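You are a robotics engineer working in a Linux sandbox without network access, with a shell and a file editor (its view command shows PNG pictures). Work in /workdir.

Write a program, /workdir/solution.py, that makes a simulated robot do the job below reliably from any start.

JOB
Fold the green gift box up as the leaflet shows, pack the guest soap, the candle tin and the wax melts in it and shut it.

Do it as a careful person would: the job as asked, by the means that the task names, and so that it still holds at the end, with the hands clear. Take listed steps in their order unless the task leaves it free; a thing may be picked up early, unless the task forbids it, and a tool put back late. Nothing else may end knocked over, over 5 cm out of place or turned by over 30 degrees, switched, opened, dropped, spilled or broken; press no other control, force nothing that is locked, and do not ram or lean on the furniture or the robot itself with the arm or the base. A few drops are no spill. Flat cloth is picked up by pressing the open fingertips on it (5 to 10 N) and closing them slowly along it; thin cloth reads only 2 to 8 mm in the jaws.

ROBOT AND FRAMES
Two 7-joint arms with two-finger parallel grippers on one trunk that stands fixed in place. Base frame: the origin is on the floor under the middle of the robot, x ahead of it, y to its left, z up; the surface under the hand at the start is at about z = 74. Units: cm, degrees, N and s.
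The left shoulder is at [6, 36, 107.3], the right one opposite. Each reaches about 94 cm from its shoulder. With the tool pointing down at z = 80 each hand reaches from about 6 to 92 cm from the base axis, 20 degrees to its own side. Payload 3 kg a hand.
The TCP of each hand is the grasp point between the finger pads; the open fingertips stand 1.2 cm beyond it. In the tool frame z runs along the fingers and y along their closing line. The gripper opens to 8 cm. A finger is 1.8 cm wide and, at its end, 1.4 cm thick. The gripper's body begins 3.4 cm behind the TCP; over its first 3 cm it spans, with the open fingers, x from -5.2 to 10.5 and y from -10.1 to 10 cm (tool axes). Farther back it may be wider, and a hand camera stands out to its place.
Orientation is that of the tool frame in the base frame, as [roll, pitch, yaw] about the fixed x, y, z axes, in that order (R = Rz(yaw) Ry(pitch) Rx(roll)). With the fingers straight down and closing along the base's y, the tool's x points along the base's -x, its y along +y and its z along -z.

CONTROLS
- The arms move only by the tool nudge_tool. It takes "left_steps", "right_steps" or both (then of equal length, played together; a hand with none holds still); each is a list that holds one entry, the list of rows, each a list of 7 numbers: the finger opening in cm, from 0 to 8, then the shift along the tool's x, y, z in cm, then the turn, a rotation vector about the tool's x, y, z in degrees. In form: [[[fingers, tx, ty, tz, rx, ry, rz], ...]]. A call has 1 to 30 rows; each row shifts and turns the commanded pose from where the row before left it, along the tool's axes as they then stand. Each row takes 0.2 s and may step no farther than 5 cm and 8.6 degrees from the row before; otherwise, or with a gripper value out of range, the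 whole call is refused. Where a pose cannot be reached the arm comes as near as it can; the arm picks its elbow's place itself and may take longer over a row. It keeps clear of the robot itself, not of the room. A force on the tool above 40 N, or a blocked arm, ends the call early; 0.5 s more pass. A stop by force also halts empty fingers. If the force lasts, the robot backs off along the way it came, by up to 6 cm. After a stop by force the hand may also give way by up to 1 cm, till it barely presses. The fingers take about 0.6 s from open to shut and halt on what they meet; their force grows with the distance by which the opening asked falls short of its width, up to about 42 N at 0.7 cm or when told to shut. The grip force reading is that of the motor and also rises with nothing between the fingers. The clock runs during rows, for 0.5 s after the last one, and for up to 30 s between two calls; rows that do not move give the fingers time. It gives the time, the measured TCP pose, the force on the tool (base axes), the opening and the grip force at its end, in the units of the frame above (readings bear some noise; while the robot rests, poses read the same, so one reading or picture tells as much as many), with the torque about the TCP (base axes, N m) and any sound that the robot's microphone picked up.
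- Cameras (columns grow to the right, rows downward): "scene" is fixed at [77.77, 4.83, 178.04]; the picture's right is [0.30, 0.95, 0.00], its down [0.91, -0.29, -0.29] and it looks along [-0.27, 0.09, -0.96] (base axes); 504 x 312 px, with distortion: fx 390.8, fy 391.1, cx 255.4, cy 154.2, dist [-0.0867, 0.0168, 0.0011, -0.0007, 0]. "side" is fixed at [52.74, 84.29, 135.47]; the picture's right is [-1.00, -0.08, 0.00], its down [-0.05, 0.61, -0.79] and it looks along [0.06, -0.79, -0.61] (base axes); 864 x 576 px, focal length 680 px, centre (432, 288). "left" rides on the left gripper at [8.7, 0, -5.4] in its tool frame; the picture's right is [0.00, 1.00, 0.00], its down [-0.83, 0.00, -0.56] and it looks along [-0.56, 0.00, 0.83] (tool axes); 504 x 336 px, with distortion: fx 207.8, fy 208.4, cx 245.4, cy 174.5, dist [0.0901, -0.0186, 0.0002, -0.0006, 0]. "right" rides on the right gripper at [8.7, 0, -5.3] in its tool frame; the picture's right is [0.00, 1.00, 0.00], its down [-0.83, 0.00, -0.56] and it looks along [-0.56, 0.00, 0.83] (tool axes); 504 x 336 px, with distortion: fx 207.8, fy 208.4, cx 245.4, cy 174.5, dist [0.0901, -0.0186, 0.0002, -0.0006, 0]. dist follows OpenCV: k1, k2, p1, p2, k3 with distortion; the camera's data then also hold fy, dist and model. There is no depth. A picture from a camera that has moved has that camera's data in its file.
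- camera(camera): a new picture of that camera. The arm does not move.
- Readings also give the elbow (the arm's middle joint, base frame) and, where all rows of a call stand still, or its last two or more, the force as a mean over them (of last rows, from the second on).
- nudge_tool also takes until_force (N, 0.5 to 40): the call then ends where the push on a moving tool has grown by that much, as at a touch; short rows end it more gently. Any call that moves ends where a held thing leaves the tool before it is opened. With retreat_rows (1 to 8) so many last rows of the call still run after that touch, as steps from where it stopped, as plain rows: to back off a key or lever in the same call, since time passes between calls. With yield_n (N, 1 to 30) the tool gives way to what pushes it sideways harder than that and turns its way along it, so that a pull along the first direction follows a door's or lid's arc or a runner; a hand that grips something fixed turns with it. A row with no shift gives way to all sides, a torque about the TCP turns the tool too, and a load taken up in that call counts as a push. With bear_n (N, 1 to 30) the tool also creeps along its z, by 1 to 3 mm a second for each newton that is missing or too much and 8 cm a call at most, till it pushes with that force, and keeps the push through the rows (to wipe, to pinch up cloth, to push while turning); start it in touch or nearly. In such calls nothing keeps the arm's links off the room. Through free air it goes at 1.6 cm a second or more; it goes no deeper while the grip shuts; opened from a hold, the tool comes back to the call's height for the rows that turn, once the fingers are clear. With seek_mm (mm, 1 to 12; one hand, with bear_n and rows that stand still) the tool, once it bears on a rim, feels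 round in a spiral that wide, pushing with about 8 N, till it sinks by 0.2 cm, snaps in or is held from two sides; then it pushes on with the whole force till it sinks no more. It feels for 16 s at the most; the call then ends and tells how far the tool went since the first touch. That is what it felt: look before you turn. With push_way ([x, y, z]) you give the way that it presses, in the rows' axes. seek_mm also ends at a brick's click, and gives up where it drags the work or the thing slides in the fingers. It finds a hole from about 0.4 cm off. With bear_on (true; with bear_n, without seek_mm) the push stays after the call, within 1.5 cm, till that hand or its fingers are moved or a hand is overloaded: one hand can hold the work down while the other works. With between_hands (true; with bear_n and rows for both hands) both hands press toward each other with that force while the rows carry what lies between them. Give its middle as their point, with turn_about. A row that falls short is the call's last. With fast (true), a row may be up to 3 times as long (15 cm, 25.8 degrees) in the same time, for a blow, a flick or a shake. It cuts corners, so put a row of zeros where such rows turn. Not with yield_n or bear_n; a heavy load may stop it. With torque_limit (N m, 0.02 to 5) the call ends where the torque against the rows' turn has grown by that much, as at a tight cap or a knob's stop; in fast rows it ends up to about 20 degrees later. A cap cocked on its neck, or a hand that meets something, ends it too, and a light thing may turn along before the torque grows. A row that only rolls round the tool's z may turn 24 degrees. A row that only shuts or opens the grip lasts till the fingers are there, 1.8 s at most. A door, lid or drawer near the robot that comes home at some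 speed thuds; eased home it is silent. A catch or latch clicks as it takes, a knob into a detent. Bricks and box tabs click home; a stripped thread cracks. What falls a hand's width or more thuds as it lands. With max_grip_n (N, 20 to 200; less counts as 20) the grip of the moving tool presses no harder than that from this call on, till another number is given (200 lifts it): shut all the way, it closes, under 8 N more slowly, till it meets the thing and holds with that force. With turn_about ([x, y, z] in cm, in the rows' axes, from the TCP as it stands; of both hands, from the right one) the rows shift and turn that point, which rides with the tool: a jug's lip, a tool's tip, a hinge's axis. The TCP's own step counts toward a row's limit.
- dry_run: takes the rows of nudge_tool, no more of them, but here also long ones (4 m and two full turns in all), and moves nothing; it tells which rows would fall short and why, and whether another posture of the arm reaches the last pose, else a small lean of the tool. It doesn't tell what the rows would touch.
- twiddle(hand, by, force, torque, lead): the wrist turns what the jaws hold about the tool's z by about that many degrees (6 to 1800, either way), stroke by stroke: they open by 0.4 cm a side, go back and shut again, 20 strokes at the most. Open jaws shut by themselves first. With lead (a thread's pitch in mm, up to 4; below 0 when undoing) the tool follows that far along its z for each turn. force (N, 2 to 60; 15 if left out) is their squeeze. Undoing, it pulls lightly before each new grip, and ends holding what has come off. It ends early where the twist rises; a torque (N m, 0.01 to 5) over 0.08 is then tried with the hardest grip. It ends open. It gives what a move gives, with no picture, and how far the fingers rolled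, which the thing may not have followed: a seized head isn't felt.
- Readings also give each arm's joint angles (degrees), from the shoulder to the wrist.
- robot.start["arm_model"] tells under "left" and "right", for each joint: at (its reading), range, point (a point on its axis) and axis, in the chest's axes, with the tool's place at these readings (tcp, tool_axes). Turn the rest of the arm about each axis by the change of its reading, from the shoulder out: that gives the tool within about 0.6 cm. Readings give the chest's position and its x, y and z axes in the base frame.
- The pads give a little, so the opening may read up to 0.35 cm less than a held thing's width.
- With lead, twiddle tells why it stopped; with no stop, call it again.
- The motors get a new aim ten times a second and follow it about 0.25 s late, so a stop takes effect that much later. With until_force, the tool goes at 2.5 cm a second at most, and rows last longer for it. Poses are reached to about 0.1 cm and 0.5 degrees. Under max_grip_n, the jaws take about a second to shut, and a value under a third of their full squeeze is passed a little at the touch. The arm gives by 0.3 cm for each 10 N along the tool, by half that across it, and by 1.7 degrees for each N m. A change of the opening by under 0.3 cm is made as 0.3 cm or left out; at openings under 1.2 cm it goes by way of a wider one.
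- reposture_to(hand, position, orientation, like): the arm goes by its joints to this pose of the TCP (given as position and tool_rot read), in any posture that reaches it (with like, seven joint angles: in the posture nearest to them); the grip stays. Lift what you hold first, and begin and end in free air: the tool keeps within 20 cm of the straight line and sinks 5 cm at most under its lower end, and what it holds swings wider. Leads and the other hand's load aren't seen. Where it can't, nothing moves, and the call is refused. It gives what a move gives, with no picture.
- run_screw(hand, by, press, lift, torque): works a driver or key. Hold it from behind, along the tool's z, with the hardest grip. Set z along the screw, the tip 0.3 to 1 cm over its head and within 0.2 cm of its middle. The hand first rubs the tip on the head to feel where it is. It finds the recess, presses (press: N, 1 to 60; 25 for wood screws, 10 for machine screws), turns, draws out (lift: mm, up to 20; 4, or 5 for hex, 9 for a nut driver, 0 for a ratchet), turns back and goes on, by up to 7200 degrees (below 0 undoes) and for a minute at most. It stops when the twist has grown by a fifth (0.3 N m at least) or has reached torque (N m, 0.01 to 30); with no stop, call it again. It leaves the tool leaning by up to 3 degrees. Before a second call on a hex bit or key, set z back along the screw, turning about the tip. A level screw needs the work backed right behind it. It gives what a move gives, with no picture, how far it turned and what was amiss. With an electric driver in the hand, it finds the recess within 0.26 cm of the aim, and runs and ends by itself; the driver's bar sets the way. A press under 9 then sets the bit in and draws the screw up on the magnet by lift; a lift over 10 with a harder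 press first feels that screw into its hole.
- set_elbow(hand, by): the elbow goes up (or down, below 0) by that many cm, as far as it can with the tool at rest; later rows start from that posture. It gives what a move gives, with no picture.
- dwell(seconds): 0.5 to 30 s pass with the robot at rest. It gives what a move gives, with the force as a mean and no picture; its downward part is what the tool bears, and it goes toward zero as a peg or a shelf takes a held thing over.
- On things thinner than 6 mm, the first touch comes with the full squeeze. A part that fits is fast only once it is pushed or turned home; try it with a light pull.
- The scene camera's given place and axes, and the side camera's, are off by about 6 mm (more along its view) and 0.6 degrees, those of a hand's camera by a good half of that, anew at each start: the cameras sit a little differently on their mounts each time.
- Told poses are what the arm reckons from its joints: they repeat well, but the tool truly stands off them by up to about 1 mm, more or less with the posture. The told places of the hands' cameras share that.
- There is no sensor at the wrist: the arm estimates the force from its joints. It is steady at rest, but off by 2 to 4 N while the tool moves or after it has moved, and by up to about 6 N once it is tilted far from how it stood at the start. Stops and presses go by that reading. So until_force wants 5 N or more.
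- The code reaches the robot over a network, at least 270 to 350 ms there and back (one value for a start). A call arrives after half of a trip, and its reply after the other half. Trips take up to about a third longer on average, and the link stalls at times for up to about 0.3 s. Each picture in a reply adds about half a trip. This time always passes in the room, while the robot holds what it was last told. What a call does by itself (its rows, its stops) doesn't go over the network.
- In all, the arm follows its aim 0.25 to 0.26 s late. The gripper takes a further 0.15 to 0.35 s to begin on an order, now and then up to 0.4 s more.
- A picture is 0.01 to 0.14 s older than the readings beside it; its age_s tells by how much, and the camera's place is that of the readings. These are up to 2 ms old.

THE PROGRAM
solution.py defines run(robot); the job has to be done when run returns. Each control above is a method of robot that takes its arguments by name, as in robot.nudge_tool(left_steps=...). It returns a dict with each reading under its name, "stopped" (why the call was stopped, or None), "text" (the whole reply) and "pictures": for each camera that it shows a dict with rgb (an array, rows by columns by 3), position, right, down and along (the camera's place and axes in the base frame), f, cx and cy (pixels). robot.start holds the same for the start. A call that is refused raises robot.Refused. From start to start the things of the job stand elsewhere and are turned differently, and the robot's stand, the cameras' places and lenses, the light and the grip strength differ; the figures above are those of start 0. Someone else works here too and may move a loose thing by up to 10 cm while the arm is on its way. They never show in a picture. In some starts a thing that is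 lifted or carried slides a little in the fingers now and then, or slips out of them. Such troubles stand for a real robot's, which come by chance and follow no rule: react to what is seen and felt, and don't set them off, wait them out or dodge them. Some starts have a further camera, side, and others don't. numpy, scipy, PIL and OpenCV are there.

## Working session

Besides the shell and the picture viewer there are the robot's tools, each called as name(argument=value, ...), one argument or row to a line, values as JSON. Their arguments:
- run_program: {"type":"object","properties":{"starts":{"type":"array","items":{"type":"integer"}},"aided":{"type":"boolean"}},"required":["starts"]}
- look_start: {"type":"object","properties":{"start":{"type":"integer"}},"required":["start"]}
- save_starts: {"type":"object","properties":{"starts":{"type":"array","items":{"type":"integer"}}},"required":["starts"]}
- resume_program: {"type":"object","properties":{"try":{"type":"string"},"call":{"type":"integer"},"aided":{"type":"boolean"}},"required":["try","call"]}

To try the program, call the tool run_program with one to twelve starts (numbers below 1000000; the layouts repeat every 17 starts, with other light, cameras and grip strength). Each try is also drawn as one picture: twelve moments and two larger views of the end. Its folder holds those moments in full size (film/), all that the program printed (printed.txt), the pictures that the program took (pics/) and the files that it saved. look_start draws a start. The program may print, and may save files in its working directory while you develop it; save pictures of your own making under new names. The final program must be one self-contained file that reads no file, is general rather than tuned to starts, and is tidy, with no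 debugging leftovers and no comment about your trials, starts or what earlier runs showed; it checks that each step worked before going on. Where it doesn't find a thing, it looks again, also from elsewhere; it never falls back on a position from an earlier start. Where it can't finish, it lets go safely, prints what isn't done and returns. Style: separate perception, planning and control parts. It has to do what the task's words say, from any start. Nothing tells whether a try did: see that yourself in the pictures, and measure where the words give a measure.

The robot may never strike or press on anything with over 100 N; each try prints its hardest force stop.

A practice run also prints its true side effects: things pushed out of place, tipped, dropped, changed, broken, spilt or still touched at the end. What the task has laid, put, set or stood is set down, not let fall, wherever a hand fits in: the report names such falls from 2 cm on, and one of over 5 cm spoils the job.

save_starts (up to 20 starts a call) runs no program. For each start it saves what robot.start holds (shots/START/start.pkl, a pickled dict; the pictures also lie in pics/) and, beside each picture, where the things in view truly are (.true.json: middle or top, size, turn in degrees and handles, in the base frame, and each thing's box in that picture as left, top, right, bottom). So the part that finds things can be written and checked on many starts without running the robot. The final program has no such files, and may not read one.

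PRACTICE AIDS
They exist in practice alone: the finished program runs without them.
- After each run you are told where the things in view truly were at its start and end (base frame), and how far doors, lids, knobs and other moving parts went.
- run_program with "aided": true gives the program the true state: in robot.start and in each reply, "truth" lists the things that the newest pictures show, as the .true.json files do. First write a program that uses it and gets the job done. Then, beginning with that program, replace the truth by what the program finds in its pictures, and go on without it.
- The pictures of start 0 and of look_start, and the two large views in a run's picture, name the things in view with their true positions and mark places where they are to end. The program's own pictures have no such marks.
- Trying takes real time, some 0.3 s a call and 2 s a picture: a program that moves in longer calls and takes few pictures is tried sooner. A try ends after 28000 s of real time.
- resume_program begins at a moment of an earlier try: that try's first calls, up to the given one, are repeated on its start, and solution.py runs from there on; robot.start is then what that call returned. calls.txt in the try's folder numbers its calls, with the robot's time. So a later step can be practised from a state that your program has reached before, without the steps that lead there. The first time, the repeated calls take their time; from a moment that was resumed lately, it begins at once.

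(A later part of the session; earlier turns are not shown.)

```bash
cd /workdir; cat src/4_arms.py; sed -n 100,140p src/5_skills.py
```

```text
# ---------------------------------------------------------------------------------------------
# Control: the arms
# ---------------------------------------------------------------------------------------------

class Setback(Exception):
    """A step did not go as planned; the job looks again and repeats it."""


class Unfinished(Exception):
    """The job cannot go on."""


class Linkage:
    """One arm's joints: which posture suits a pose, and how far the arm gives under a load."""

    STIFFNESS = np.array([1550, 1550, 1550, 1550, 500, 300, 50.0])  # N m / rad

    def __init__(self, start, hand):
        model = start['arm_model'][hand]
        chest, axes = np.array(start['chest position']), np.array(start['chest axes'])
        self.hand, self.side = hand, HANDS[hand]
        self.zero, self.range = np.array(model['at']), np.array(model['range'])
        self.points = np.array(model['point']) @ axes + chest
        self.axes = np.array([unit(a) for a in np.array(model['axis']) @ axes])
        self.tcp = np.array(model['tcp']) @ axes + chest
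        self.tool = (np.array(model['tool_axes']) @ axes).T

    def chain(self, joints):
        """The TCP, the tool's axes, and a point and the axis of each joint."""
        R, t, points, axes = np.eye(3), np.zeros(3), [], []
        for point, axis, angle in zip(self.points, self.axes, np.array(joints) - self.zero):
            points.append(R @ point + t)
            axes.append(R @ axis)
            joint = turn(axis, angle)
            t = t + R @ (point - joint @ point)
            R = R @ joint
        return R @ self.tcp + t, R @ self.tool, np.array(points), np.array(axes)

    def posture(self, pose, elbow_out=False):
        """Joint angles for a pose with the elbow up, where it is clear of the room. As the arm
        reaches down, the elbow goes a little inward or outward, so that the wrist stays bent."""

        def miss(joints):
            tcp, tool, _, _ = self.chain(joints)
            twist = 45 if elbow_out else np.interp(joints[1], [0, 25], [0, -28])
            return np.r_[tcp - pose.p, 20 * (tool - pose.R).ravel(), 0.1 * (joints[2] - twist)]

        x, y, _ = pose.p - self.points[0]
        heading = math.degrees(math.atan2(-self.side * y, x))
        seed = [heading, 15, 0, 125, 20, 45, heading + self.side * wrist_angle(self.hand, pose.R)]
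        return least_squares(miss, np.clip(seed, *(self.range + [1, -1]).T), bounds=self.range.T, max_nfev=25).x

    def give(self, joints, wrench):
        """Shift (cm) and turn (rad) of the TCP under a force and a torque (N m)."""
        tcp, _, points, axes = self.chain(joints)
        jacobian = np.vstack([np.cross(axes, tcp - points).T / 100, axes.T])
        motion = jacobian @ (jacobian.T @ wrench / self.STIFFNESS)
        return 100 * motion[:3], motion[3:]


class Arms:
    """Moves both hands through poses of the base frame and keeps their latest readings."""

    MAX_ROWS = 30

    def __init__(self, robot):
        self.robot = robot
        self.readings = robot.start
        self.linkage = {hand: Linkage(robot.start, hand) for hand in HANDS}
        self.aim = {hand: self.pose(hand) for hand in HANDS}
        self.clicks = 0

    def pose(self, hand):
        R = Rotation.from_euler('xyz', self.readings[hand + '_tool_rot'], degrees=True).as_matrix()
        return Pose(np.array(self.readings[hand + '_position']), R, min(OPEN, max(0.0, self.width(hand))))

    def where(self, hand, tool_point=(0, 0, TIP)):
        pose = self.pose(hand)
        return pose.p + pose.R @ np.asarray(tool_point, float)

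    def force(self, hand):
        return np.array(self.readings[hand + '_contact_force'])

    def width(self, hand):
        return self.readings[hand + '_grip_width']

    def joints(self, hand):
        return self.readings[hand + '_joint angles']

    def loaded(self, hand, pose, loads):
        """The aim that brings the tool to a pose while it bears the loads, as (tool point, force)."""
        wrench = sum(np.r_[force, np.cross(pose.R @ np.asarray(point) / 100, force)] for point, force in loads)
        shift, twist = self.linkage[hand].give(self.joints(hand), wrench)
        return Pose(pose.p - shift, Rotation.from_rotvec(-twist).as_matrix() @ pose.R, pose.grip)

    def move(self, ways, step=4.0, swing=7.5, **options):
        """Take each hand through its poses, at most step cm and swing degrees a row."""
        paths = {hand: self._path(hand, way, step, swing) for hand, way in ways.items()}
        rows = max(len(path) for path in paths.values())
        paths = {hand: path + path[-1:] * (rows - len(path)) for hand, path in paths.items()}
        for first in range(0, rows, self.MAX_ROWS):
            stop = self._nudge({hand: path[first:first + self.MAX_ROWS] for hand, path in paths.items()}, options)
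            if not stop:
                continue
            if 'left the tool' in stop:
                row = first + int(re.search(r'row (\d+)', stop).group(1)) - 1
                return self.move({hand: path[min(row, rows - 1):] for hand, path in paths.items()}, **options)
            if 'until_force' in options and 'as was asked' in stop:
                return True
            raise Setback(stop)
        return False

    def settle(self):
        """Bring hands that stand off their aim onto it."""
        ways = {}
        for hand, aim in self.aim.items():
            pose = self.pose(hand)
            off = Rotation.from_matrix(pose.R @ aim.R.T).magnitude()
            astray = np.linalg.norm(pose.p - aim.p) > 0.15 or off > 0.012
            if astray and np.linalg.norm(self.force(hand)) < 5:
                ways[hand] = [aim]
                self._adopt(hand)
        if ways:
            self.move(ways)

    def reach(self, ways, **options):
        self.move(ways, **options)
        self.settle()

    def swing(self, hand, pose, elbow_out=False):
        """Go by the joints, through free air, into the usual posture for a pose."""
        try:
            self.readings = self.robot.reposture_to(
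                hand=hand, position=pose.p.tolist(), like=self.linkage[hand].posture(pose, elbow_out).tolist(),
                orientation=Rotation.from_matrix(pose.R).as_euler('xyz', degrees=True).tolist())
        except self.robot.Refused as why:
            log('REFUSED %s %s' % (hand, why))  #D
            self.move({hand: [pose]})
        self._adopt(hand)
        if self.readings['stopped']:
            raise Setback(self.readings['stopped'])

    def stand(self, ways, elbow_out=False):
        """Go through free air, and take up each arm's usual posture at the end of its way."""
        self.move(ways)
        for hand in ways:
            if abs(self.linkage[hand].posture(self.aim[hand], elbow_out) - self.joints(hand)).max() > 15:
                self.swing(hand, self.aim[hand], elbow_out)

    def lift(self, by, *hands):
        self.move({hand: [shifted(self.aim[hand], by * UP)] for hand in hands})

    def grip(self, hand, opening, **options):
        self.move({hand: [self.aim[hand]._replace(grip=opening)] * 4}, **options)

    def bear(self, hand, force, grip=None, keep=False):
        """Press straight down with a force; with keep, go on pressing while the other hand works."""
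        aim = self.aim[hand] if grip is None else self.aim[hand]._replace(grip=grip)
        options = {'bear_on': True} if keep else {}
        self.move({hand: [aim] * 6}, bear_n=force, push_way=(aim.R.T @ DOWN).tolist(), **options)

    def touch(self, hand, depth=2.5):
        """Go down until the fingers meet something; tells whether they did."""
        return self.move({hand: [shifted(self.aim[hand], depth * DOWN)]}, step=0.25, until_force=5)

    def picture(self, camera):
        return self.robot.camera(camera=camera)['pictures'][camera]

    def _adopt(self, hand):
        self.aim[hand] = self.pose(hand)._replace(grip=self.aim[hand].grip)

    def _path(self, hand, way, step, swing):
        path, start = [], self.aim[hand]
        for goal in way:
            yaw = wrist_angle(hand, goal.R) - wrist_angle(hand, start.R)
            tilt = Rotation.from_matrix(start.R.T @ turn(UP, -yaw) @ goal.R).as_rotvec()
            rows = max(1, math.ceil(np.linalg.norm(goal.p - start.p) / step),
                       math.ceil(np.linalg.norm(np.degrees(start.R @ tilt) + yaw * UP) / swing))
            for part in np.arange(1, rows + 1) / rows:
                R = turn(UP, yaw * part) @ start.R @ Rotation.from_rotvec(tilt * part).as_matrix()
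                path.append(Pose(start.p + (goal.p - start.p) * part, R, goal.grip))
            start = goal
        return path

    def _nudge(self, paths, options):
        steps = {}
        for hand, path in paths.items():
            rows = []
            for pose in path:
                last = self.aim[hand]
                twist = Rotation.from_matrix(last.R.T @ pose.R).as_rotvec(degrees=True)
                rows.append([float(pose.grip), *(last.R.T @ (pose.p - last.p)).tolist(), *twist.tolist()])
                self.aim[hand] = pose
            steps[hand + '_steps'] = [rows]
        self.readings = self.robot.nudge_tool(**steps, **options)
        self.clicks += str(self.readings.get('heard', '')).count('click')
        short = [f'{key}: {why}' for key, why in self.readings.items() if 'out of reach' in key]
        stop = self.readings['stopped'] or ', '.join(short)
        if stop or 'bear_n' in options:
            for hand in paths:
                self._adopt(hand)
        return stop
    together(lambda f: [f.pose(f.width + 0.85, 9, -4), f.pose(f.width + 0.85, 3, -4)])
    arms.settle()
    together(lambda f: [f.pose(f.width + 0.85, 0.8, -4)], step=1)
    together(lambda f: [f.pose(f.width + 0.85, -0.1, -4, down=3)], step=0.3)
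    for flap in flaps:
        flap.hinge[2] += np.clip(arms.where(flap.hand, flap.pad(OPEN))[2] - 0.05 - flap.hinge[2], -0.2, 0.3)
    log('table', [f.hinge[2] for f in flaps])  #D
    together(lambda f: [f.pose(f.width + 0.85, 0.03, -4, down=4), f.pose(f.width, 0.03, -4, down=4),
                    f.pose(f.width, 0.03, -4, inward=8, down=4)], step=0.3)
    together(lambda f: [f.pose(f.width, 0.03, -1.7, OPEN, 8, 3, 3), f.pose(f.width, 0.03, -1.7, OPEN, thrust, 2, 6)],
         step=0.3, swing=1)
    asked = thrust + np.clip(thrust - np.mean([f.thrust(0) for f in flaps]), -4, 8)
    together(lambda f: [f.pose(f.width, 0.03, -1.7, OPEN, asked, 2, 6)])
    log('squeezed %.1f' % asked)  #D
    for angle in range(6, 43, 6):
        together(lambda f: [f.scooped(angle - 3, asked), f.scooped(angle, asked)])
        felt = np.mean([f.thrust(angle) for f in flaps])
        log('scoop %d %.1f %.1f' % (angle, asked, felt))  #D
        asked = np.clip(asked + 0.5 * (thrust - felt - angle / 30), thrust - 8, thrust + 9)
    together(lambda f: [f.pose(f.width + 0.85, f.width * sin(42 * f.gain), 12), f.pose(f.width + 0.85, 8)], step=0.8)
    log('scooped')  #D


def straddle(arms, flaps):
    """Put each hand's outer finger against the cut edge of its panel, scooped or standing."""

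    def above(flap):
        out, up = (flap.width * cos(flap.start()) + 2.5, 6) if flap.standing else (flap.width + 1, 3)
        return [flap.pose(out, height, 0, flap.straddle) for height in (9, up)]

    arms.reach({f.hand: above(f) for f in flaps})
    arms.move({f.hand: [f.bent(f.start(), False, clear=2.3 if f.standing else 1), f.bent(f.start(), False)]
               for f in flaps}, step=0.7)


def bend(arms, flap, angle):
    """Fold a straddled panel over to an angle, and come back with it."""
    arms.move({flap.hand: [flap.bent(a) for a in [*np.arange(flap.start(), angle - 2, 5), angle]]}, step=1)
    log('bent')  #D
    if angle > 140:
        wanted = flap.bent(angle, pushing=False)
```

```bash
cd /workdir; cat src/1_perception.py
```

```text
# ---------------------------------------------------------------------------------------------
# Perception: pictures
# ---------------------------------------------------------------------------------------------

class Picture:
    """A camera's picture, balanced so that the table is grey, with the camera's geometry."""

    def __init__(self, camera, data, mount=np.zeros(6)):
        self.camera, self.data = camera, data
        self.remount(mount)
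        rgb = cv2.GaussianBlur(np.asarray(data['rgb'], np.float32), (0, 0), 0.8)
        if camera in HANDS:
            rgb = rgb[:int(0.72 * len(rgb))]  # the fingers fill the rest
        light = rgb.sum(axis=2)
        rgb *= 180 / np.median(rgb[light >= np.percentile(light, 70)], axis=0)
        r, g, b = cv2.split(np.log(rgb + 8))
        self.red, self.yellow = r - g, g - b
        self.warmth = np.maximum(r - b, -0.04)
        self.green = np.clip((g - r - 0.05) / 0.12, 0, 1)
        self.contrast = rgb[..., 1] - 1.3 * rgb[..., 0]

    def remount(self, mount):
        """Correct the camera's given place by a shift and a turn, both in its own axes."""
        axes = np.array([self.data['right'], self.data['down'], self.data['along']], float)
        self.position = np.array(self.data['position']) + mount[:3] @ axes
        self.axes = cv2.Rodrigues(np.radians(mount[3:]))[0] @ axes

    def project(self, points):
        data = self.data
        x, y, z = np.moveaxis((points - self.position) @ self.axes.T, -1, 0)
        z = np.maximum(z, np.hypot(x, y) / 2 + 1e-6)
        x, y = x / z, y / z
        k1, k2, p1, p2, k3 = data.get('dist', np.zeros(5))
        r2 = x * x + y * y
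        gain = 1 + r2 * (k1 + r2 * (k2 + r2 * k3))
        x, y = x * gain + 2 * p1 * x * y + p2 * (r2 + 2 * x * x), y * gain + p1 * (r2 + 2 * y * y) + 2 * p2 * x * y
        return np.stack([data['cx'] + data['f'] * x, data['cy'] + data.get('fy', data['f']) * y], axis=-1) - 0.5

    def read(self, layer, points):
        """A layer's values at a table of points; nan where they are out of view."""
        pixels = self.project(points).astype(np.float32)
        return cv2.remap(layer, pixels, None, cv2.INTER_LINEAR, borderValue=math.nan)


def level_grid(xs, ys, z):
    return np.stack(np.broadcast_arrays(xs[:, None], ys[None, :], z), axis=-1)


def search(template, pictures, around, span, turns, step):
    """The frame near another at which a template of green and plain points fits the pictures best."""
    shifts = level_grid(*[np.arange(-span, span + step / 2, step)] * 2, 0.0).reshape(-1, 1, 3)
    best = (-math.inf, around)
    for by in turns:
        frame, score = Frame(*around.origin[:2], around.yaw + by), 0
        for picture in pictures:
            green, plain = template(frame, picture)
            score += (np.nansum(picture.read(picture.green, green + shifts), axis=1)
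                      - np.nansum(picture.read(picture.green, plain + shifts), axis=1))
        top = np.argmax(score)
        if score[top] > best[0]:
            best = (score[top], Frame(*(frame.origin + shifts[top, 0])[:2], frame.yaw))
    return best


# ---------------------------------------------------------------------------------------------
# Perception: the box
# ---------------------------------------------------------------------------------------------

class Outline:
    """Points along the rims of the box's panels, and which of them a camera sees as green edges."""

    def __init__(self, spacing):
        self.bounds, rims = [], []
        for index, panel in enumerate(PANELS.values()):
            sides = np.roll(panel.corners, -1, axis=0) - panel.corners
            normals = unit(np.cross(sides, UP))
            normals *= np.sign(normals[0] @ (panel.corners[0] - panel.corners.mean(axis=0)))
            self.bounds.append((normals, np.sum(normals * panel.corners, axis=1)))
            for corner, side, normal in zip(panel.corners, sides, normals):
                count = round(np.linalg.norm(side) / spacing)
                rims += [(index, corner + side * (k + 0.5) / count, normal) for k in range(count)]
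        self.panel, self.point, self.normal = map(np.array, zip(*rims))
        beyond = self.point + 0.1 * self.normal
        self.cut = ~np.any([np.all(beyond @ normals.T < limits, axis=1) for normals, limits in self.bounds], axis=0)

    def depth(self, placements, eye, points):
        """How far before each point the line of sight meets the box; -inf where it misses."""
        nearest = np.full(len(points), -np.inf)
        for (R, t), (normals, limits) in zip(placements, self.bounds):
            start, sight = (eye - t) @ R, (points - eye) @ R
            part = (math.copysign(CARD / 2, start[2]) - start[2]) / (sight[:, 2] + 1e-9)
            hit = (part > 0) & np.all((start + part[:, None] * sight) @ normals.T < limits + 0.05, axis=1)
            nearest[hit] = np.maximum(nearest, (1 - part) * np.linalg.norm(sight, axis=1))[hit]
        return nearest

    @staticmethod
    def placed(placements, panel, points):
        R, t = map(np.array, zip(*placements))
        return np.einsum('nij,nj->ni', R[panel], points) + t[panel]

    def edges(self, box, picture):
        """Edges in sight: their panels, places on the blank, places in the room and ways out."""
        placements, eye = box.placements(), picture.position
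        R = np.array([R for R, _ in placements])[self.panel]
        face, normal = R[:, :, 2], np.einsum('nij,nj->ni', R, self.normal)
        sight = unit(self.placed(placements, self.panel, self.point) - eye)
        facing = -np.sum(face * sight, axis=1)
        flat = self.point + np.outer(np.sign(facing), CARD / 2 * UP)
        points = self.placed(placements, self.panel, flat)
        out = unit(np.cross(np.cross(face, normal), sight))
        out *= np.sign(np.sum(out * normal, axis=1))[:, None]
        inside, outside = np.split(self.depth(placements, eye, np.r_[points - 0.2 * out, points + 0.5 * out]), 2)
        bare = self.cut & (np.sum(normal * sight, axis=1) < -0.5) & (outside < 0)
        seen = (inside > -np.inf) & (inside < 1) & (abs(facing) > 0.1) & (bare | (outside == -np.inf))
        return self.panel[seen], flat[seen], points[seen], out[seen]


FINE, COARSE = Outline(0.7), Outline(2.0)


def edge_offsets(picture, points, out, reach):
    """How far from each point the green ends: nan out of view, inf where it doesn't within reach."""
    step = 0.08
    along = step * np.arange(-round(reach / step) - 3, round(reach / step) + 4)
    line = points[:, None] + along[:, None] * out[:, None]
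    contrast, green = picture.read(picture.contrast, line), picture.read(picture.green, line)
    drop = (contrast[:, :-2] - contrast[:, 2:])[:, 2:-2] * (green[:, :-6] > 0.5)
    drop *= 1 - 0.4 * (along[3:-3] / reach) ** 2
    peak = np.argmax(np.nan_to_num(drop), axis=1)
    near = abs(np.arange(drop.shape[1]) - peak[:, None]) <= 2
    weights = near * np.maximum(drop - 0.5 * drop.max(axis=1, keepdims=True), 1e-6)
    offsets = weights @ along[3:-3] / weights.sum(axis=1)
    found = (drop.max(axis=1) > 7) & (peak > 0) & (peak < drop.shape[1] - 1)
    return np.where(np.isnan(contrast).any(axis=1), np.nan, np.where(found, offsets, np.inf))


def agreement(box, pictures, reach=0.4):
    """For each edge point in view, from 1 where the picture bears it out to 0 where it doesn't."""
    offsets = np.concatenate([edge_offsets(p, *FINE.edges(box, p)[2:], reach) for p in pictures])
    return 1 / (1 + (offsets[~np.isnan(offsets)] / reach) ** 2)


def support(box, pictures):
    return np.sum(agreement(box, pictures) - 0.35)


def find_box(box, pictures, span, turns, step):
    """The box, folded as it is, wherever it best fits the pictures."""

    def template(frame, picture):
        _, _, points, out = COARSE.edges(box.at(*frame.origin[:2], frame.yaw), picture)
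        return points - step * out, points + step * out

    _, frame = search(template, pictures, box, span, turns, step)
    return box.at(*frame.origin[:2], frame.yaw)


def scan_hinge(box, pictures, hinge):
    """The box with one hinge at the angle that the pictures bear out best; in doubt, near its present one."""
    return max((box.folded({hinge: angle}) for angle in range(0, 105, 4)),
               key=lambda option: support(option, pictures) - 0.1 * abs(option[hinge] - box[hinge]))


def fit_box(box, pictures, reaches, mounts=None):
    """Fit the box's place and hinges to the green edges; given mounts, fit the cameras' too."""
    hinges, cameras = list(box.angles), list(mounts or ())
    guess = np.concatenate([box.origin[:2], [box.yaw], list(box.angles.values()), *(mounts[c] for c in cameras)])
    doubt = np.concatenate([[9, 9, 30], np.full(len(hinges), 4), np.full(6 * len(cameras), 0.15)])

    def unpack(values):
        for camera, mount in zip(cameras, values[3 + len(hinges):].reshape(-1, 6)):
            mounts[camera] = mount
            for picture in pictures:
                if picture.camera == camera:
                    picture.remount(mount)
        return box.at(*values[:3]).folded(dict(zip(hinges, values[3:])))

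    def misses(values):
        placements = unpack(values).placements()
        return np.concatenate([(values - guess) / doubt] + [
            np.sum((picture.project(FINE.placed(placements, panel, flat)) - target) * across, axis=1)
            for picture, panel, flat, target, across in matches])

    values = guess
    for reach in reaches:
        box, matches = unpack(values), []
        for picture in pictures:
            panel, flat, points, out = FINE.edges(box, picture)
            offsets = edge_offsets(picture, points, out, reach)
            found = np.isfinite(offsets)
            panel, flat, points, out = panel[found], flat[found], points[found], out[found]
            target = picture.project(points + offsets[found, None] * out)
            across = unit(picture.project(points + 0.1 * out) - picture.project(points))
            matches.append((picture, panel, flat, target, across))
        values = least_squares(misses, values, loss='soft_l1', f_scale=2 * reach, x_scale=doubt, max_nfev=6).x
    return unpack(values)


def follow_box(guesses, pictures, hinges):
    """The box that the pictures show, given guesses at it and the hinges that may have moved."""
    options = []
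    for box in guesses:
        box = fit_box(find_box(box, pictures, 12, range(-20, 21, 5), 1.5), pictures, (1.5, 0.8))
        for hinge in hinges:
            box = scan_hinge(box, pictures, hinge)
        options.append(fit_box(box, pictures, (0.6, 0.3)))
        if np.mean(agreement(options[-1], pictures)) > 0.88:
            break
    return max(options, key=lambda option: support(option, pictures))


# ---------------------------------------------------------------------------------------------
# Perception: the table, the leaflet and the items
# ---------------------------------------------------------------------------------------------

def find_table_edge(pictures, box):
    """The x of the table's near edge, where the yellower floor begins; None if it doesn't show."""
    xs = np.arange(box.origin[0] - 40, box.origin[0], 0.5)
    grid, steps = level_grid(xs, np.arange(-40.0, 50), TABLE), 0
    for picture in pictures:
        yellow = np.where(picture.read(picture.green, grid) > 0, np.nan, picture.read(picture.yellow, grid))
        steps += np.nansum(np.clip(yellow[:-3] - yellow[3:] - 0.02, 0, 0.06) * (yellow[3:] < 0.06), axis=1)
    return xs[np.argmax(steps)] + 0.75 if steps.max() > 0.8 else None


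def find_leaflet(pictures, box):
    """The middle of the leaflet's lower edge, u pointing behind it; None if it doesn't show."""
    drawings = [(v, up, 1.3) for v in (-15, -5, 5, 15) for up in (14.3, 23)] + [(v, 5, 2.4) for v in (-10, 10)]
    patch = [(across, up) for across in (-1, 0, 1) for up in (-1, 0, 1)]
    green = [(v + a * size, up + b * size) for v, up, size in drawings for a, b in patch]
    plain = [(v + 5 * a, up + 4.4 * b) for v, up, _ in drawings for a, b in patch if a or b]
    sheet = np.array([V, U * sin(LEAFLET_LEAN) + UP * cos(LEAFLET_LEAN)])

    def template(frame, _):
        return frame.point(green @ sheet), frame.point(plain @ sheet)

    _, frame = search(template, pictures, Frame(box.origin[0] + 30, box.origin[1] + 10, 0), 27, range(-40, 41, 5), 1.5)
    score, frame = search(template, pictures, frame, 2, range(-5, 6), 0.5)
    return frame if score > 25 else None


Sighting = namedtuple('Sighting', 'score name frame')


def warm_spots(picture, table_edge):
    """The places on the table that are warmer in colour than the ground round them."""
    grid = level_grid(*(middle + np.arange(-45, 45, 0.5) for middle in picture.position[:2]), TABLE + 1.5)
    warmth = picture.read(picture.warmth, grid)
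    usable = ~np.isnan(warmth) & (grid[..., 0] > table_edge + 1)
    warmth = np.where(usable, np.minimum(warmth, 0.3), 0)
    near, round_about = (cv2.GaussianBlur(warmth, (0, 0), blur) / (cv2.GaussianBlur(usable * 1.0, (0, 0), blur) + 1e-6)
                         for blur in (3.5, 8))
    rise = (near - round_about) * ndimage.binary_erosion(usable, iterations=2)
    peaks = (rise == ndimage.maximum_filter(rise, 9)) & (rise > 0.015)
    return [Frame(x, y, 0) for x, y, _ in grid[peaks][np.argsort(-rise[peaks])[:10]]]


def find_items(picture, table_edge, box, known):
    """Where a hand's picture shows each item; it takes less to confirm a known place than to find a new one."""
    spots = warm_spots(picture, table_edge) + list(known.values())
    if box.locked:
        spots += [box.offset(u, v) for u in (-4, 0, 4) for v in (-4, 0, 4)]

    def sighting(name, spot):
        score, frame = fit_item(picture, name, spot, box.floor_under(spot))
        away = frame.distance(known[name]) if name in known else 5
        if away < 1.5:
            return Sighting(score + 0.2, name, frame if score > 0.66 else known[name])
        return Sighting(score - 0.15 * (away > 13), name, frame)

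    sightings = [max((sighting(name, spot) for name in ITEMS), key=lambda s: s.score) for spot in spots]
    return {name: frame for score, name, frame in sorted(sightings, key=lambda s: s.score) if score > 0.66}


def fit_item(picture, name, frame, floor):
    """How well, and where near a frame, an item's outline follows a step from its warm colour to the ground's."""
    kind = ITEMS[name]
    for span, step, turns in ((2.4, 0.4, range(0, 180, 10)), (0.4, 0.1, range(-6, 7, 2))):
        shifts = level_grid(*[np.arange(-span, span + step / 2, step)] * 2, floor).reshape(-1, 1, 3)
        options = []
        for by in [0] if kind.round else turns:
            turned = frame.offset(0, 0, by)
            rim, out = turned.point(rim_of(kind)), turned.way(rim_normals(kind))
            rim[:, 2] += kind.height * (np.sum((picture.position - rim) * out, axis=1) < 0)
            inside, outside = (picture.read(picture.warmth, rim + way * (0.15 + step / 2) * out + shifts) for way in (-1, 1))
            clear = ~(outside > 0.45)  # of the other items
            steps = np.nan_to_num(inside - outside) * clear
            scores = np.tanh(steps / kind.contrast).sum(axis=1) / np.maximum(clear.sum(axis=1), 0.75 * len(rim))
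            merits = scores + np.minimum(steps, 0.3).mean(axis=1)
            best = np.argmax(merits)
            options.append((merits[best], scores[best], by, shifts[best, 0]))
        _, score, by, shift = max(options, key=lambda option: option[0])
        frame = Frame(*(frame.origin + shift)[:2], frame.yaw + by)
    top = frame.point([part * rim_of(kind) + (floor + kind.height) * UP for part in (0.3, 0.5, 0.7)])
    red = np.mean(np.nan_to_num(picture.read(picture.red, top)))
    return score * ((red > 0.25) == kind.red), frame


def in_view(picture, name, frame):
    return not np.isnan(picture.read(picture.red, frame.point([rim_of(ITEMS[name], 1.5) + UP]))).any()
```

```bash
cd /workdir; cat src/3_planning.py src/dev_log.py; cat show.sh; cat dev/ed.py
```

```text
# ---------------------------------------------------------------------------------------------
# Planning
# ---------------------------------------------------------------------------------------------

Block = namedtuple('Block', 'frame half_u half_v height')

# Heights of the fingertips above the table.
GRASP_HEIGHT, OVER_ITEMS, OVER_WALLS, OVER_ALL = 0.9, 4.2, 7.4, 29.0

PACKING = {'guest soap': (2.1, 3.0, 90), 'candle tin': (0, -3.8, 90), 'wax melts': (-3.7, 2.3, 0)}  # u, v, turn


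class Scene:
    """What is known of the table and the things on it."""

    def __init__(self):
        self.table_edge = self.leaflet = self.box = None
        self.items = {}

    def inside(self, name):
        return name in self.items and self.box.surrounds(self.items[name])

    def packed(self, name):
        """Whether an item lies in the box and clear of where the wings and the flap will go."""
        return self.inside(name) and abs(self.box.local(self.items[name].point(rim_of(ITEMS[name])))).max() < GOAL + 0.7

    def move_box(self, box):
        for name in filter(self.inside, ITEMS):
            u, v, _ = self.box.local(self.items[name].origin)
            self.items[name] = box.offset(u, v, self.items[name].yaw - self.box.yaw)
        self.box = box

    def leaflet_stand(self):
        return Block(self.leaflet.offset(LEAFLET_DEPTH / 2, 0), LEAFLET_DEPTH / 2, LEAFLET_WIDTH / 2, LEAFLET_HEIGHT)

    def obstacles(self, but):
        """Everything that the right hand must miss when it handles an item."""
        box, wall, blocks = self.box, WALL + CARD, [self.leaflet_stand()]
        for name, frame in self.items.items():
            if name != but:
                kind = ITEMS[name]
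                turns, half = ((0, 30, 60), 0.4) if kind.round else ((0,), 0.5)
                blocks += [Block(frame.offset(0, 0, by), half * kind.length, half * kind.width, kind.height + CARD)
                           for by in turns]
        if box.angles:
            blocks += [Block(box.offset(side * SIDE_HINGE, 0), CARD / 2, END_HINGE, wall) for side in (-1, 1)]
            blocks += [Block(box.offset(0, side * EAR_HINGE), SIDE_HINGE, 0.45, wall) for side in (-1, 1)]
            blocks.append(Block(box.offset(0, 22), SIDE_HINGE, 7, 16))
            if not box.locked:
                blocks.append(Block(box.offset(0, -12), SIDE_HINGE, 4, 8))
        return blocks


def gap(points, blocks):
    """How near the points, taken along their last axis but one, come to any of the blocks."""
    gaps = []
    for frame, half_u, half_v, height in blocks:
        beyond = abs(frame.local(points)) - [half_u, half_v, height]
        gaps.append(np.linalg.norm(np.maximum(beyond, 0), axis=-1) + np.minimum(beyond.max(axis=-1), 0))
    return np.min(gaps, axis=(0, -1))


class Grasp(namedtuple('Grasp', 'name spot axes opening')):
    """A hold on an item from above: the jaws close across the spot's u."""

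    def at(self, point, yaw=None):
        return self._replace(spot=Frame(*point[:2], self.spot.yaw if yaw is None else yaw))

    def pose(self, z, grip=0.0):
        return self.spot.pose((0, 0, z), self.axes, grip)

    def item_points(self, z=GRASP_HEIGHT):
        return self.spot.point(rim_of(ITEMS[self.name]) + (z - GRASP_HEIGHT) * UP)

    def finger_points(self, z=GRASP_HEIGHT):
        pad = self.opening / 2
        return self._placed([(x, side * y, TIP) for side in (-1, 1) for x in (-HALF_FINGER, 0, HALF_FINGER)
                             for y in (pad, pad + FINGER + 0.1)], z)

    def body_points(self, z=GRASP_HEIGHT):
        """Points a little outside the gripper's body and its camera."""
        return self._placed([(x, y, -5) for x in (-4, 4) for y in (-11.5, -6, 6, 11.5)] + [(12, 0, -6), (-6.5, 0, -6)], z)

    def hand_points(self, z=GRASP_HEIGHT):
        return np.r_[self.finger_points(z), self.body_points(z)]

    def _placed(self, points, z):
        pose = self.pose(z)
        return pose.p + np.array(points) @ pose.R.T


def work_place(scene):
    """Where the blank leaves room for the hands before the leaflet and lies well on the table."""
    hands = np.array([(np.interp(v, [-7, -3, 3, 7, 18, 24], [24, 22, 22, 24, 24, 21]), v, 0) for v in range(-20, 37, 2)])
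    for x in np.arange(max(scene.table_edge + 16, 49), scene.table_edge + 11, -0.5):
        place = Frame(x, np.interp(x, [44, 51], [2.5, 6]), -2)
        if gap(place.point(hands), [scene.leaflet_stand()]) > 0:
            break
    return place


def lane(box, place):
    """The ground that the blank sweeps on its way to the work place, and the fingers there."""
    blocks = [Block(place.offset(0, 7), 16, 30, 9)]
    for part in np.linspace(0, 1, 8):
        x, y, _ = box.origin + part * (place.origin - box.origin)
        blocks.append(Block(Frame(x, y, box.yaw + part * wrapped(place.yaw - box.yaw)).offset(0, 7.4), 13.2, 26.8, 9))
    return blocks


def in_the_way(scene, blocks):
    return [name for name, frame in scene.items.items() if gap(frame.point(rim_of(ITEMS[name])), blocks) < 1.5]


def lean_to_reach(frame, shoulder):
    """How far the fingers have to point outward to reach a place."""
    return np.interp(np.linalg.norm((frame.origin - shoulder)[:2]), [76, 82, 86, 90], [0, 14, 25, 38])


def plan_grasp(scene, name, shoulder, like=90):
    """The grasp with most room round the hand, near a wrist angle, and the room that it has."""
    kind, frame, blocks = ITEMS[name], scene.items[name], scene.obstacles(name)
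    lean, outward = lean_to_reach(frame, shoulder), unit((frame.origin - shoulder) * [1, 1, 0])
    options = []
    for yaw in np.arange(-180, 360, 15) if kind.round else frame.yaw + np.arange(-360, 361, 180):
        spot = Frame(*frame.origin[:2], yaw)
        way = outward @ spot.R
        for spare in (1.4, 0.9, 0.5) if WRIST_RANGE[0] <= yaw <= WRIST_RANGE[1] else ():
            grasp = Grasp(name, spot, turn(np.cross(way, UP), lean) @ lengthwise(), kind.width + 2 * spare)
            room, body = min(gap(grasp.hand_points(), blocks), spare), grasp.body_points()
            low = max(0, TABLE + 4 - body[:, 2].min()) + 4 * abs(way[1]) * sin(lean)
            wide = max(0, abs(body[:, 1]).max() - abs(shoulder[1]) - 12)
            options.append((room - 0.3 * low - 0.1 * wide - 0.002 * abs(yaw - like), room, grasp))
    _, room, grasp = max(options, key=lambda option: option[0])
    return grasp, room


def free_ground(scene, step):
    return level_grid(np.arange(scene.table_edge + 7, 73, step), np.arange(-38, -19, step), TABLE).reshape(-1, 1, 3)


def plan_parking(scene, grasp, keep_clear):
    """The same grasp over the nearest free spot on the right hand's side of the table."""
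    spots, blocks = free_ground(scene, 1.0), scene.obstacles(grasp.name)
    shifts = spots - grasp.spot.origin
    item = grasp.item_points() + shifts
    room = np.minimum(gap(item, blocks) - 2, gap(grasp.hand_points() + shifts, blocks))
    merit = 8 * np.minimum(room, 2.5) + 30 * np.minimum(gap(item, keep_clear), 3.5) - np.linalg.norm(shifts[:, 0], axis=1)
    return grasp.at(spots[np.argmax(merit), 0])


def plan_packing(scene, grasp):
    """The grasp over the item's place in the box, or over the nearest with room; None without any."""
    box, blocks, (u, v, square) = scene.box, scene.obstacles(grasp.name), PACKING[grasp.name]
    spots = np.array([u, v, 0]) + level_grid(*[np.arange(-10, 10.1, 0.4)] * 2, CARD).reshape(-1, 1, 3)
    options = []
    for by in (0, 90):
        yaws = box.yaw + square + by + np.arange(-360, 361, 180)
        yaw = min(yaws[(yaws >= WRIST_RANGE[0]) & (yaws <= WRIST_RANGE[1])], key=lambda yaw: abs(yaw - grasp.spot.yaw))
        centred = grasp.at(box.origin, yaw)._replace(opening=ITEMS[grasp.name].width + 0.9)
        item = centred.item_points() + box.way(spots)
        room = np.min([gap(item, blocks), gap(centred.hand_points() + box.way(spots), blocks),
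                       GOAL + 0.3 - abs(box.local(item)).max(axis=(1, 2))], axis=0)
        merit = np.minimum(room, 0.3) - 0.01 * np.linalg.norm(spots[:, 0, :2] - [u, v], axis=1) - by / 3000
        best = np.argmax(merit)
        options.append((merit[best], room[best], centred.at(box.point(spots[best, 0]))))
    _, room, target = max(options, key=lambda option: option[0])
    return target if room > 0.1 else None


def plan_route(scene, grasp, target):
    """Poses that carry an item low from one grasp to another and turn it where there is room."""
    box, blocks = scene.box, scene.obstacles(grasp.name)
    if box.surrounds(grasp.spot):
        return [grasp.pose(OVER_WALLS), target.pose(OVER_WALLS)]
    if box.surrounds(target.spot):
        entry = target.at(box.point((box.local(target.spot.origin)[0], -15, 0)))
        return plan_route(scene, grasp, entry) + [entry.pose(OVER_WALLS), target.pose(OVER_WALLS)]

    def carried(hold):
        return np.r_[hold.hand_points(OVER_ITEMS), hold.item_points(OVER_ITEMS)]

    spots = np.r_[free_ground(scene, 3.0), [[grasp.spot.origin], [target.spot.origin]]]
    turning = [grasp.at(grasp.spot.origin, yaw) for yaw in np.linspace(grasp.spot.yaw, target.spot.yaw, 8)]
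    room = np.min([gap(carried(hold) + part * (spots - hold.spot.origin), blocks) for hold, part in
                   [(hold, 1) for hold in turning] + [(end, k / 8) for end in (grasp, target) for k in range(1, 8)]], axis=0)
    length = sum(np.linalg.norm(spots[:, 0] - end.spot.origin, axis=1) for end in (grasp, target))
    via = spots[np.argmax(40 * np.minimum(room, 0.75) - length), 0]
    return [hold.pose(OVER_ITEMS) for hold in (grasp, grasp.at(via), target.at(via), target)]


import builtins, pickle, time, traceback
np.set_printoptions(precision=2, suppress=True, linewidth=200)
_f=open('log.txt','w'); _q=open('q.txt','w'); TRUTH={}; DEV={'n':0,'arms':None,'job':None,'pics':[]}
NAMES={'right side':'far side','left side':'near side','lid flap':'flap','right lid wing':'far wing','left lid wing':'near wing','right front ear':'far front ear','left front ear':'near front ear','right back ear':'far back ear','left back ear':'near back ear'}
def _ab(k): return ''.join(w[0] for w in k.split()).upper().replace('FW','Fw' if k=='far wing' else 'FW').replace('NW','Nw')
def _note(r):
    t=r.get('truth')
    if t:
        for x in (t['things'] if isinstance(t,dict) else t):
            k=x['name'].replace('green gift box ',''); TRUTH[NAMES.get(k,k)]=dict(x,n=DEV['n'])
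def true_box():
    b=TRUTH['green gift box']; return Box(b['centre'][0],b['centre'][1],b['yaw'],{k:v['now'] for k,v in TRUTH.items() if 'now' in v and abs(v['now'])>2})
def say(*a): builtins.print(*a,file=_f,flush=True)
def _ang(d): return ' '.join('%s=%.0f'%(_ab(k),v) for k,v in sorted(d.items()) if abs(v)>0.4)
def log(tag,*more):
    a=DEV['arms']
    if 'green gift box' in TRUTH:
        B=true_box(); b=TRUTH['green gift box']
        tail=_ang({k:v['now'] for k,v in TRUTH.items() if 'now' in v and v['n']==DEV['n']})+f" {b['centre'][:2]} {b['yaw']} {b['tilt']}"
    else: B=DEV['job'].scene.box or Frame(0,0,0); tail=''
    say(tag,*more,*[f"{h[0]}{B.local(a.where(h))} F{np.round(B.R.T@a.force(h))} g{a.width(h):.1f}" for h in HANDS],tail,'#%d'%DEV['n'])
def seen(box,pics):
    t=''
    if 'green gift box' in TRUTH:
        T=true_box(); t='err %s %.1f '%((box.origin-T.origin)[:2],box.yaw-T.yaw)+_ang({k:box[k]-v['now'] for k,v in TRUTH.items() if 'now' in v and v['n']>=DEV['n']-2 and abs(box[k]-v['now'])>4})
    say('SEEN %.2f'%np.mean(agreement(box,pics)),box.origin[:2],'%.1f'%box.yaw,'LOCKED'*box.locked,_ang(box.angles),t,'#%d'%DEV['n'])
def seen_items(scene,sightings):
    o=[]
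    for n,f in scene.items.items():
        t=TRUTH.get(n); e='' if not t else ' e%.1f/%.0f'%(np.hypot(*(f.origin-t['centre'])[:2]),0 if ITEMS[n].round else wrapped(f.yaw-t['yaw'],180))
        o.append('%s%s%s %.0f%s'%(n[0],'*'*(n in sightings),scene.box.local(f.origin)[:2] if scene.inside(n) else f.origin[:2],f.yaw,e))
    say('ITEMS',*o,'#%d'%DEV['n'])
def stage(job,what,again):
    say('==',what,again,'#%d'%DEV['n'],'t=%.0f'%job.arms.readings['clock'])
    pickle.dump(dict(mounts=job.eyes.mounts,box=_box(job.scene.box),edge=job.scene.table_edge,leaflet=_fr(job.scene.leaflet),items={n:_fr(f) for n,f in job.scene.items.items()},clicks=job.arms.clicks,grips={h:p.grip for h,p in job.arms.aim.items()}),open('state%d.pkl'%DEV['n'],'wb'))
def _fr(f): return (*map(float,f.origin[:2]),f.yaw)
def _box(b): return (*_fr(b),{k:float(v) for k,v in b.angles.items()},b.locked)
class Spy:
    def __init__(s,robot):
        s._r=robot; s.start=dict(robot.start); s.Refused=robot.Refused; s.elbow=0
        if 'arm_model' not in s.start: s.start.update(MODEL)
        _note(s.start)
    def __getattr__(s,name):
        def call(**k):
            r=getattr(s._r,name)(**k); DEV['n']+=1; old={n:TRUTH[n]['centre'] for n in (*ITEMS,'green gift box') if n in TRUTH}; _note(r)
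            for n,c in old.items():
                d=np.array(TRUTH[n]['centre'])-c
                if np.linalg.norm(d)>2 and min(np.linalg.norm(DEV['arms'].where(h)-c) for h in HANDS)>9: say('MOVED',n,d,'#%d'%DEV['n'])
            if r.get('stopped') and 'as was asked' not in r['stopped']: say('STOP',r['stopped'][:200],'#%d'%DEV['n'])
            if r.get('heard'): say('HEARD',r['heard'],'#%d'%DEV['n'])
            e=r.get('right_elbow')
            if e: _q.write('%d %s %s %s\n'%(DEV['n'],name,*['%s e%s p%s'%(np.round(r[h+'_joint angles']).astype(int).tolist(),np.round(r[h+'_elbow']).astype(int).tolist(),np.round(r[h+'_position']).astype(int).tolist()) for h in HANDS])); _q.flush()
            if e and e[1]<-40 and e[1]<s.elbow-2: say('ELBOW',e,'#%d'%DEV['n'])
            if e: s.elbow=e[1]
            if name=='camera': pickle.dump(dict(camera=k['camera'],data=r['pictures'][k['camera']],truth={k:dict(v) for k,v in TRUTH.items()}),open('pic%d.pkl'%DEV['n'],'wb'))
            return r
        return call
_nud=Arms._nudge
def _n(s,paths,options):
    st=_nud(s,paths,options)
    for h in paths:
        if np.linalg.norm(s.pose(h).p-s.aim[h].p)>0.8 and np.linalg.norm(s.force(h))<8: say('OFF',h,s.pose(h).p-s.aim[h].p,np.array(s.joints(h)).round(),'#%d'%DEV['n'])
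    if st and 'out of reach' in st: say('SHORT',st[:200],'#%d'%DEV['n'])
    return st
Arms._nudge=_n
_job=Job.__init__
def _j(s,robot):
    _job(s,robot); DEV['job']=s; DEV['arms']=s.arms
    if STATE:
        c=s.scene; c.box=Box(*STATE['box']); c.table_edge=STATE['edge']; c.leaflet=Frame(*STATE['leaflet']); c.items={n:Frame(*f) for n,f in STATE['items'].items()}
        s.eyes.mounts={h:np.array(m) for h,m in STATE['mounts'].items()}; s.eyes.calibrated=STATE['cal']; s.arms.clicks=STATE['clicks']; s.eyes.survey=lambda *a:None
        for h,g in STATE['grips'].items(): s.arms.aim[h]=s.arms.aim[h]._replace(grip=g)
Job.__init__=_j
_run=run
def run(robot):
    t=time.time()
    try: _run(Spy(robot))
    except Exception: say(traceback.format_exc()); raise
    log('END t=%.0f real=%.0f'%(DEV['arms'].readings['clock'],time.time()-t))
MODEL={'arm_model': {'left': {'at': [26.3, 17.86, 4.78, 101.19, -1.69, 60.98, 31.65], 'range': [[-164.0, 164.0], [-99.0, 99.0], [-164.0, 164.0], [6.0, 174.0], [-164.0, 164.0], [-33.0, 179.0], [-209.0, 119.0]], 'point': [[6.0, 36.0, 0.0], [6.0, 36.0, 0.0], [14.69, 31.71, 30.08], [21.4, 27.62, 27.56], [53.52, 8.1, 16.16], [53.52, 8.1, 16.16], [61.02, 3.48, 5.47]], 'axis': [[0.0, 0.0, -1.0], [0.443, 0.8965, 0.0], [-0.2749, 0.1359, -0.9518], [0.5126, 0.8583, -0.0256], [-0.7446, 0.4591, 0.4846], [0.5249, 0.8511, 0.0002], [-0.0007, 0.0002, 1.0]], 'slides': [False, False, False, False, False, False, False], 'tcp': [61.02, 3.48, -4.53], 'tool_axes': [[-1.0, 0.0003, -0.0007], [0.0003, 1.0, -0.0002], [0.0007, -0.0002, -1.0]]}, 'right': {'at': [-18.23, -11.81, 0.48, 142.41, 0.11, 49.37, -17.89], 'range': [[-164.0, 164.0], [-99.0, 99.0], [-164.0, 164.0], [6.0, 174.0], [-164.0, 164.0], [-33.0, 179.0], [-209.0, 119.0]], 'point': [[6.0, -36.0, 0.0], [6.0, -36.0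, 0.0], [-0.15, -33.98, 30.93], [7.55, -36.44, 32.62], [40.42, -47.0, 13.9], [40.42, -47.0, 13.9], [48.8, -49.7, 3.21]], 'axis': [[0.0, 0.0, 1.0], [0.3128, 0.9498, 0.0], [-0.1945, 0.064, 0.9788], [0.3051, 0.9523, -0.0017], [0.7228, -0.2327, -0.6507], [0.3062, 0.952, -0.0003], [0.0006, -0.0005, -1.0]], 'slides': [False, False, False, False, False, False, False], 'tcp': [48.81, -49.71, -6.79], 'tool_axes': [[-1.0, -0.001, -0.0006], [-0.001, 1.0, -0.0005], [0.0006, -0.0005, -1.0]]}}, 'chest axes': [[1.0, 0.0, 0.0], [0.0, 1.0, 0.0], [0.0, 0.0, 1.0]], 'chest position': [0.0, -0.0, 107.32]}
# sh show.sh run_start [regex] [width]: lines of a run's log
d=/workdir/runs/$1; [ -d $d ] || d=$(ls -d /workdir/runs/$1_*)
grep -E "${2:-^(==|SEEN|ITEMS|STOP|SETB|MOVED|HEARD|OFF|SHORT|ELBOW|REFUSED|END|Trace|  |[A-Za-z]*Error)}" $d/log.txt | sed -E 's/\. /,/g; s/  +/ /g; s/\[ /[/g; s/\.\]/]/g; s/ \]/]/g; s/ ([FN](BE|FE|w))=(8[6-9]|9[0-3])//g; s/ ([FN]S|FW)=(89|90)//g; s/the commanded p.*#/#/; s/-0,/0,/g' | cut -c1-${3:-170}
def edit(path, *pairs):
    path='/workdir/src/'+path; s=open(path).read()
    for a,b in zip(pairs[::2],pairs[1::2]):
        assert s.count(a)==1,(path,a,s.count(a))
        s=s.replace(a,b)
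    open(path,'w').write(s)
def between(path,a,b,new):
    path='/workdir/src/'+path; s=open(path).read(); i=s.index(a); j=s.index(b,i) if b else len(s)
    open(path,'w').write(s[:i]+new+s[j:])
```

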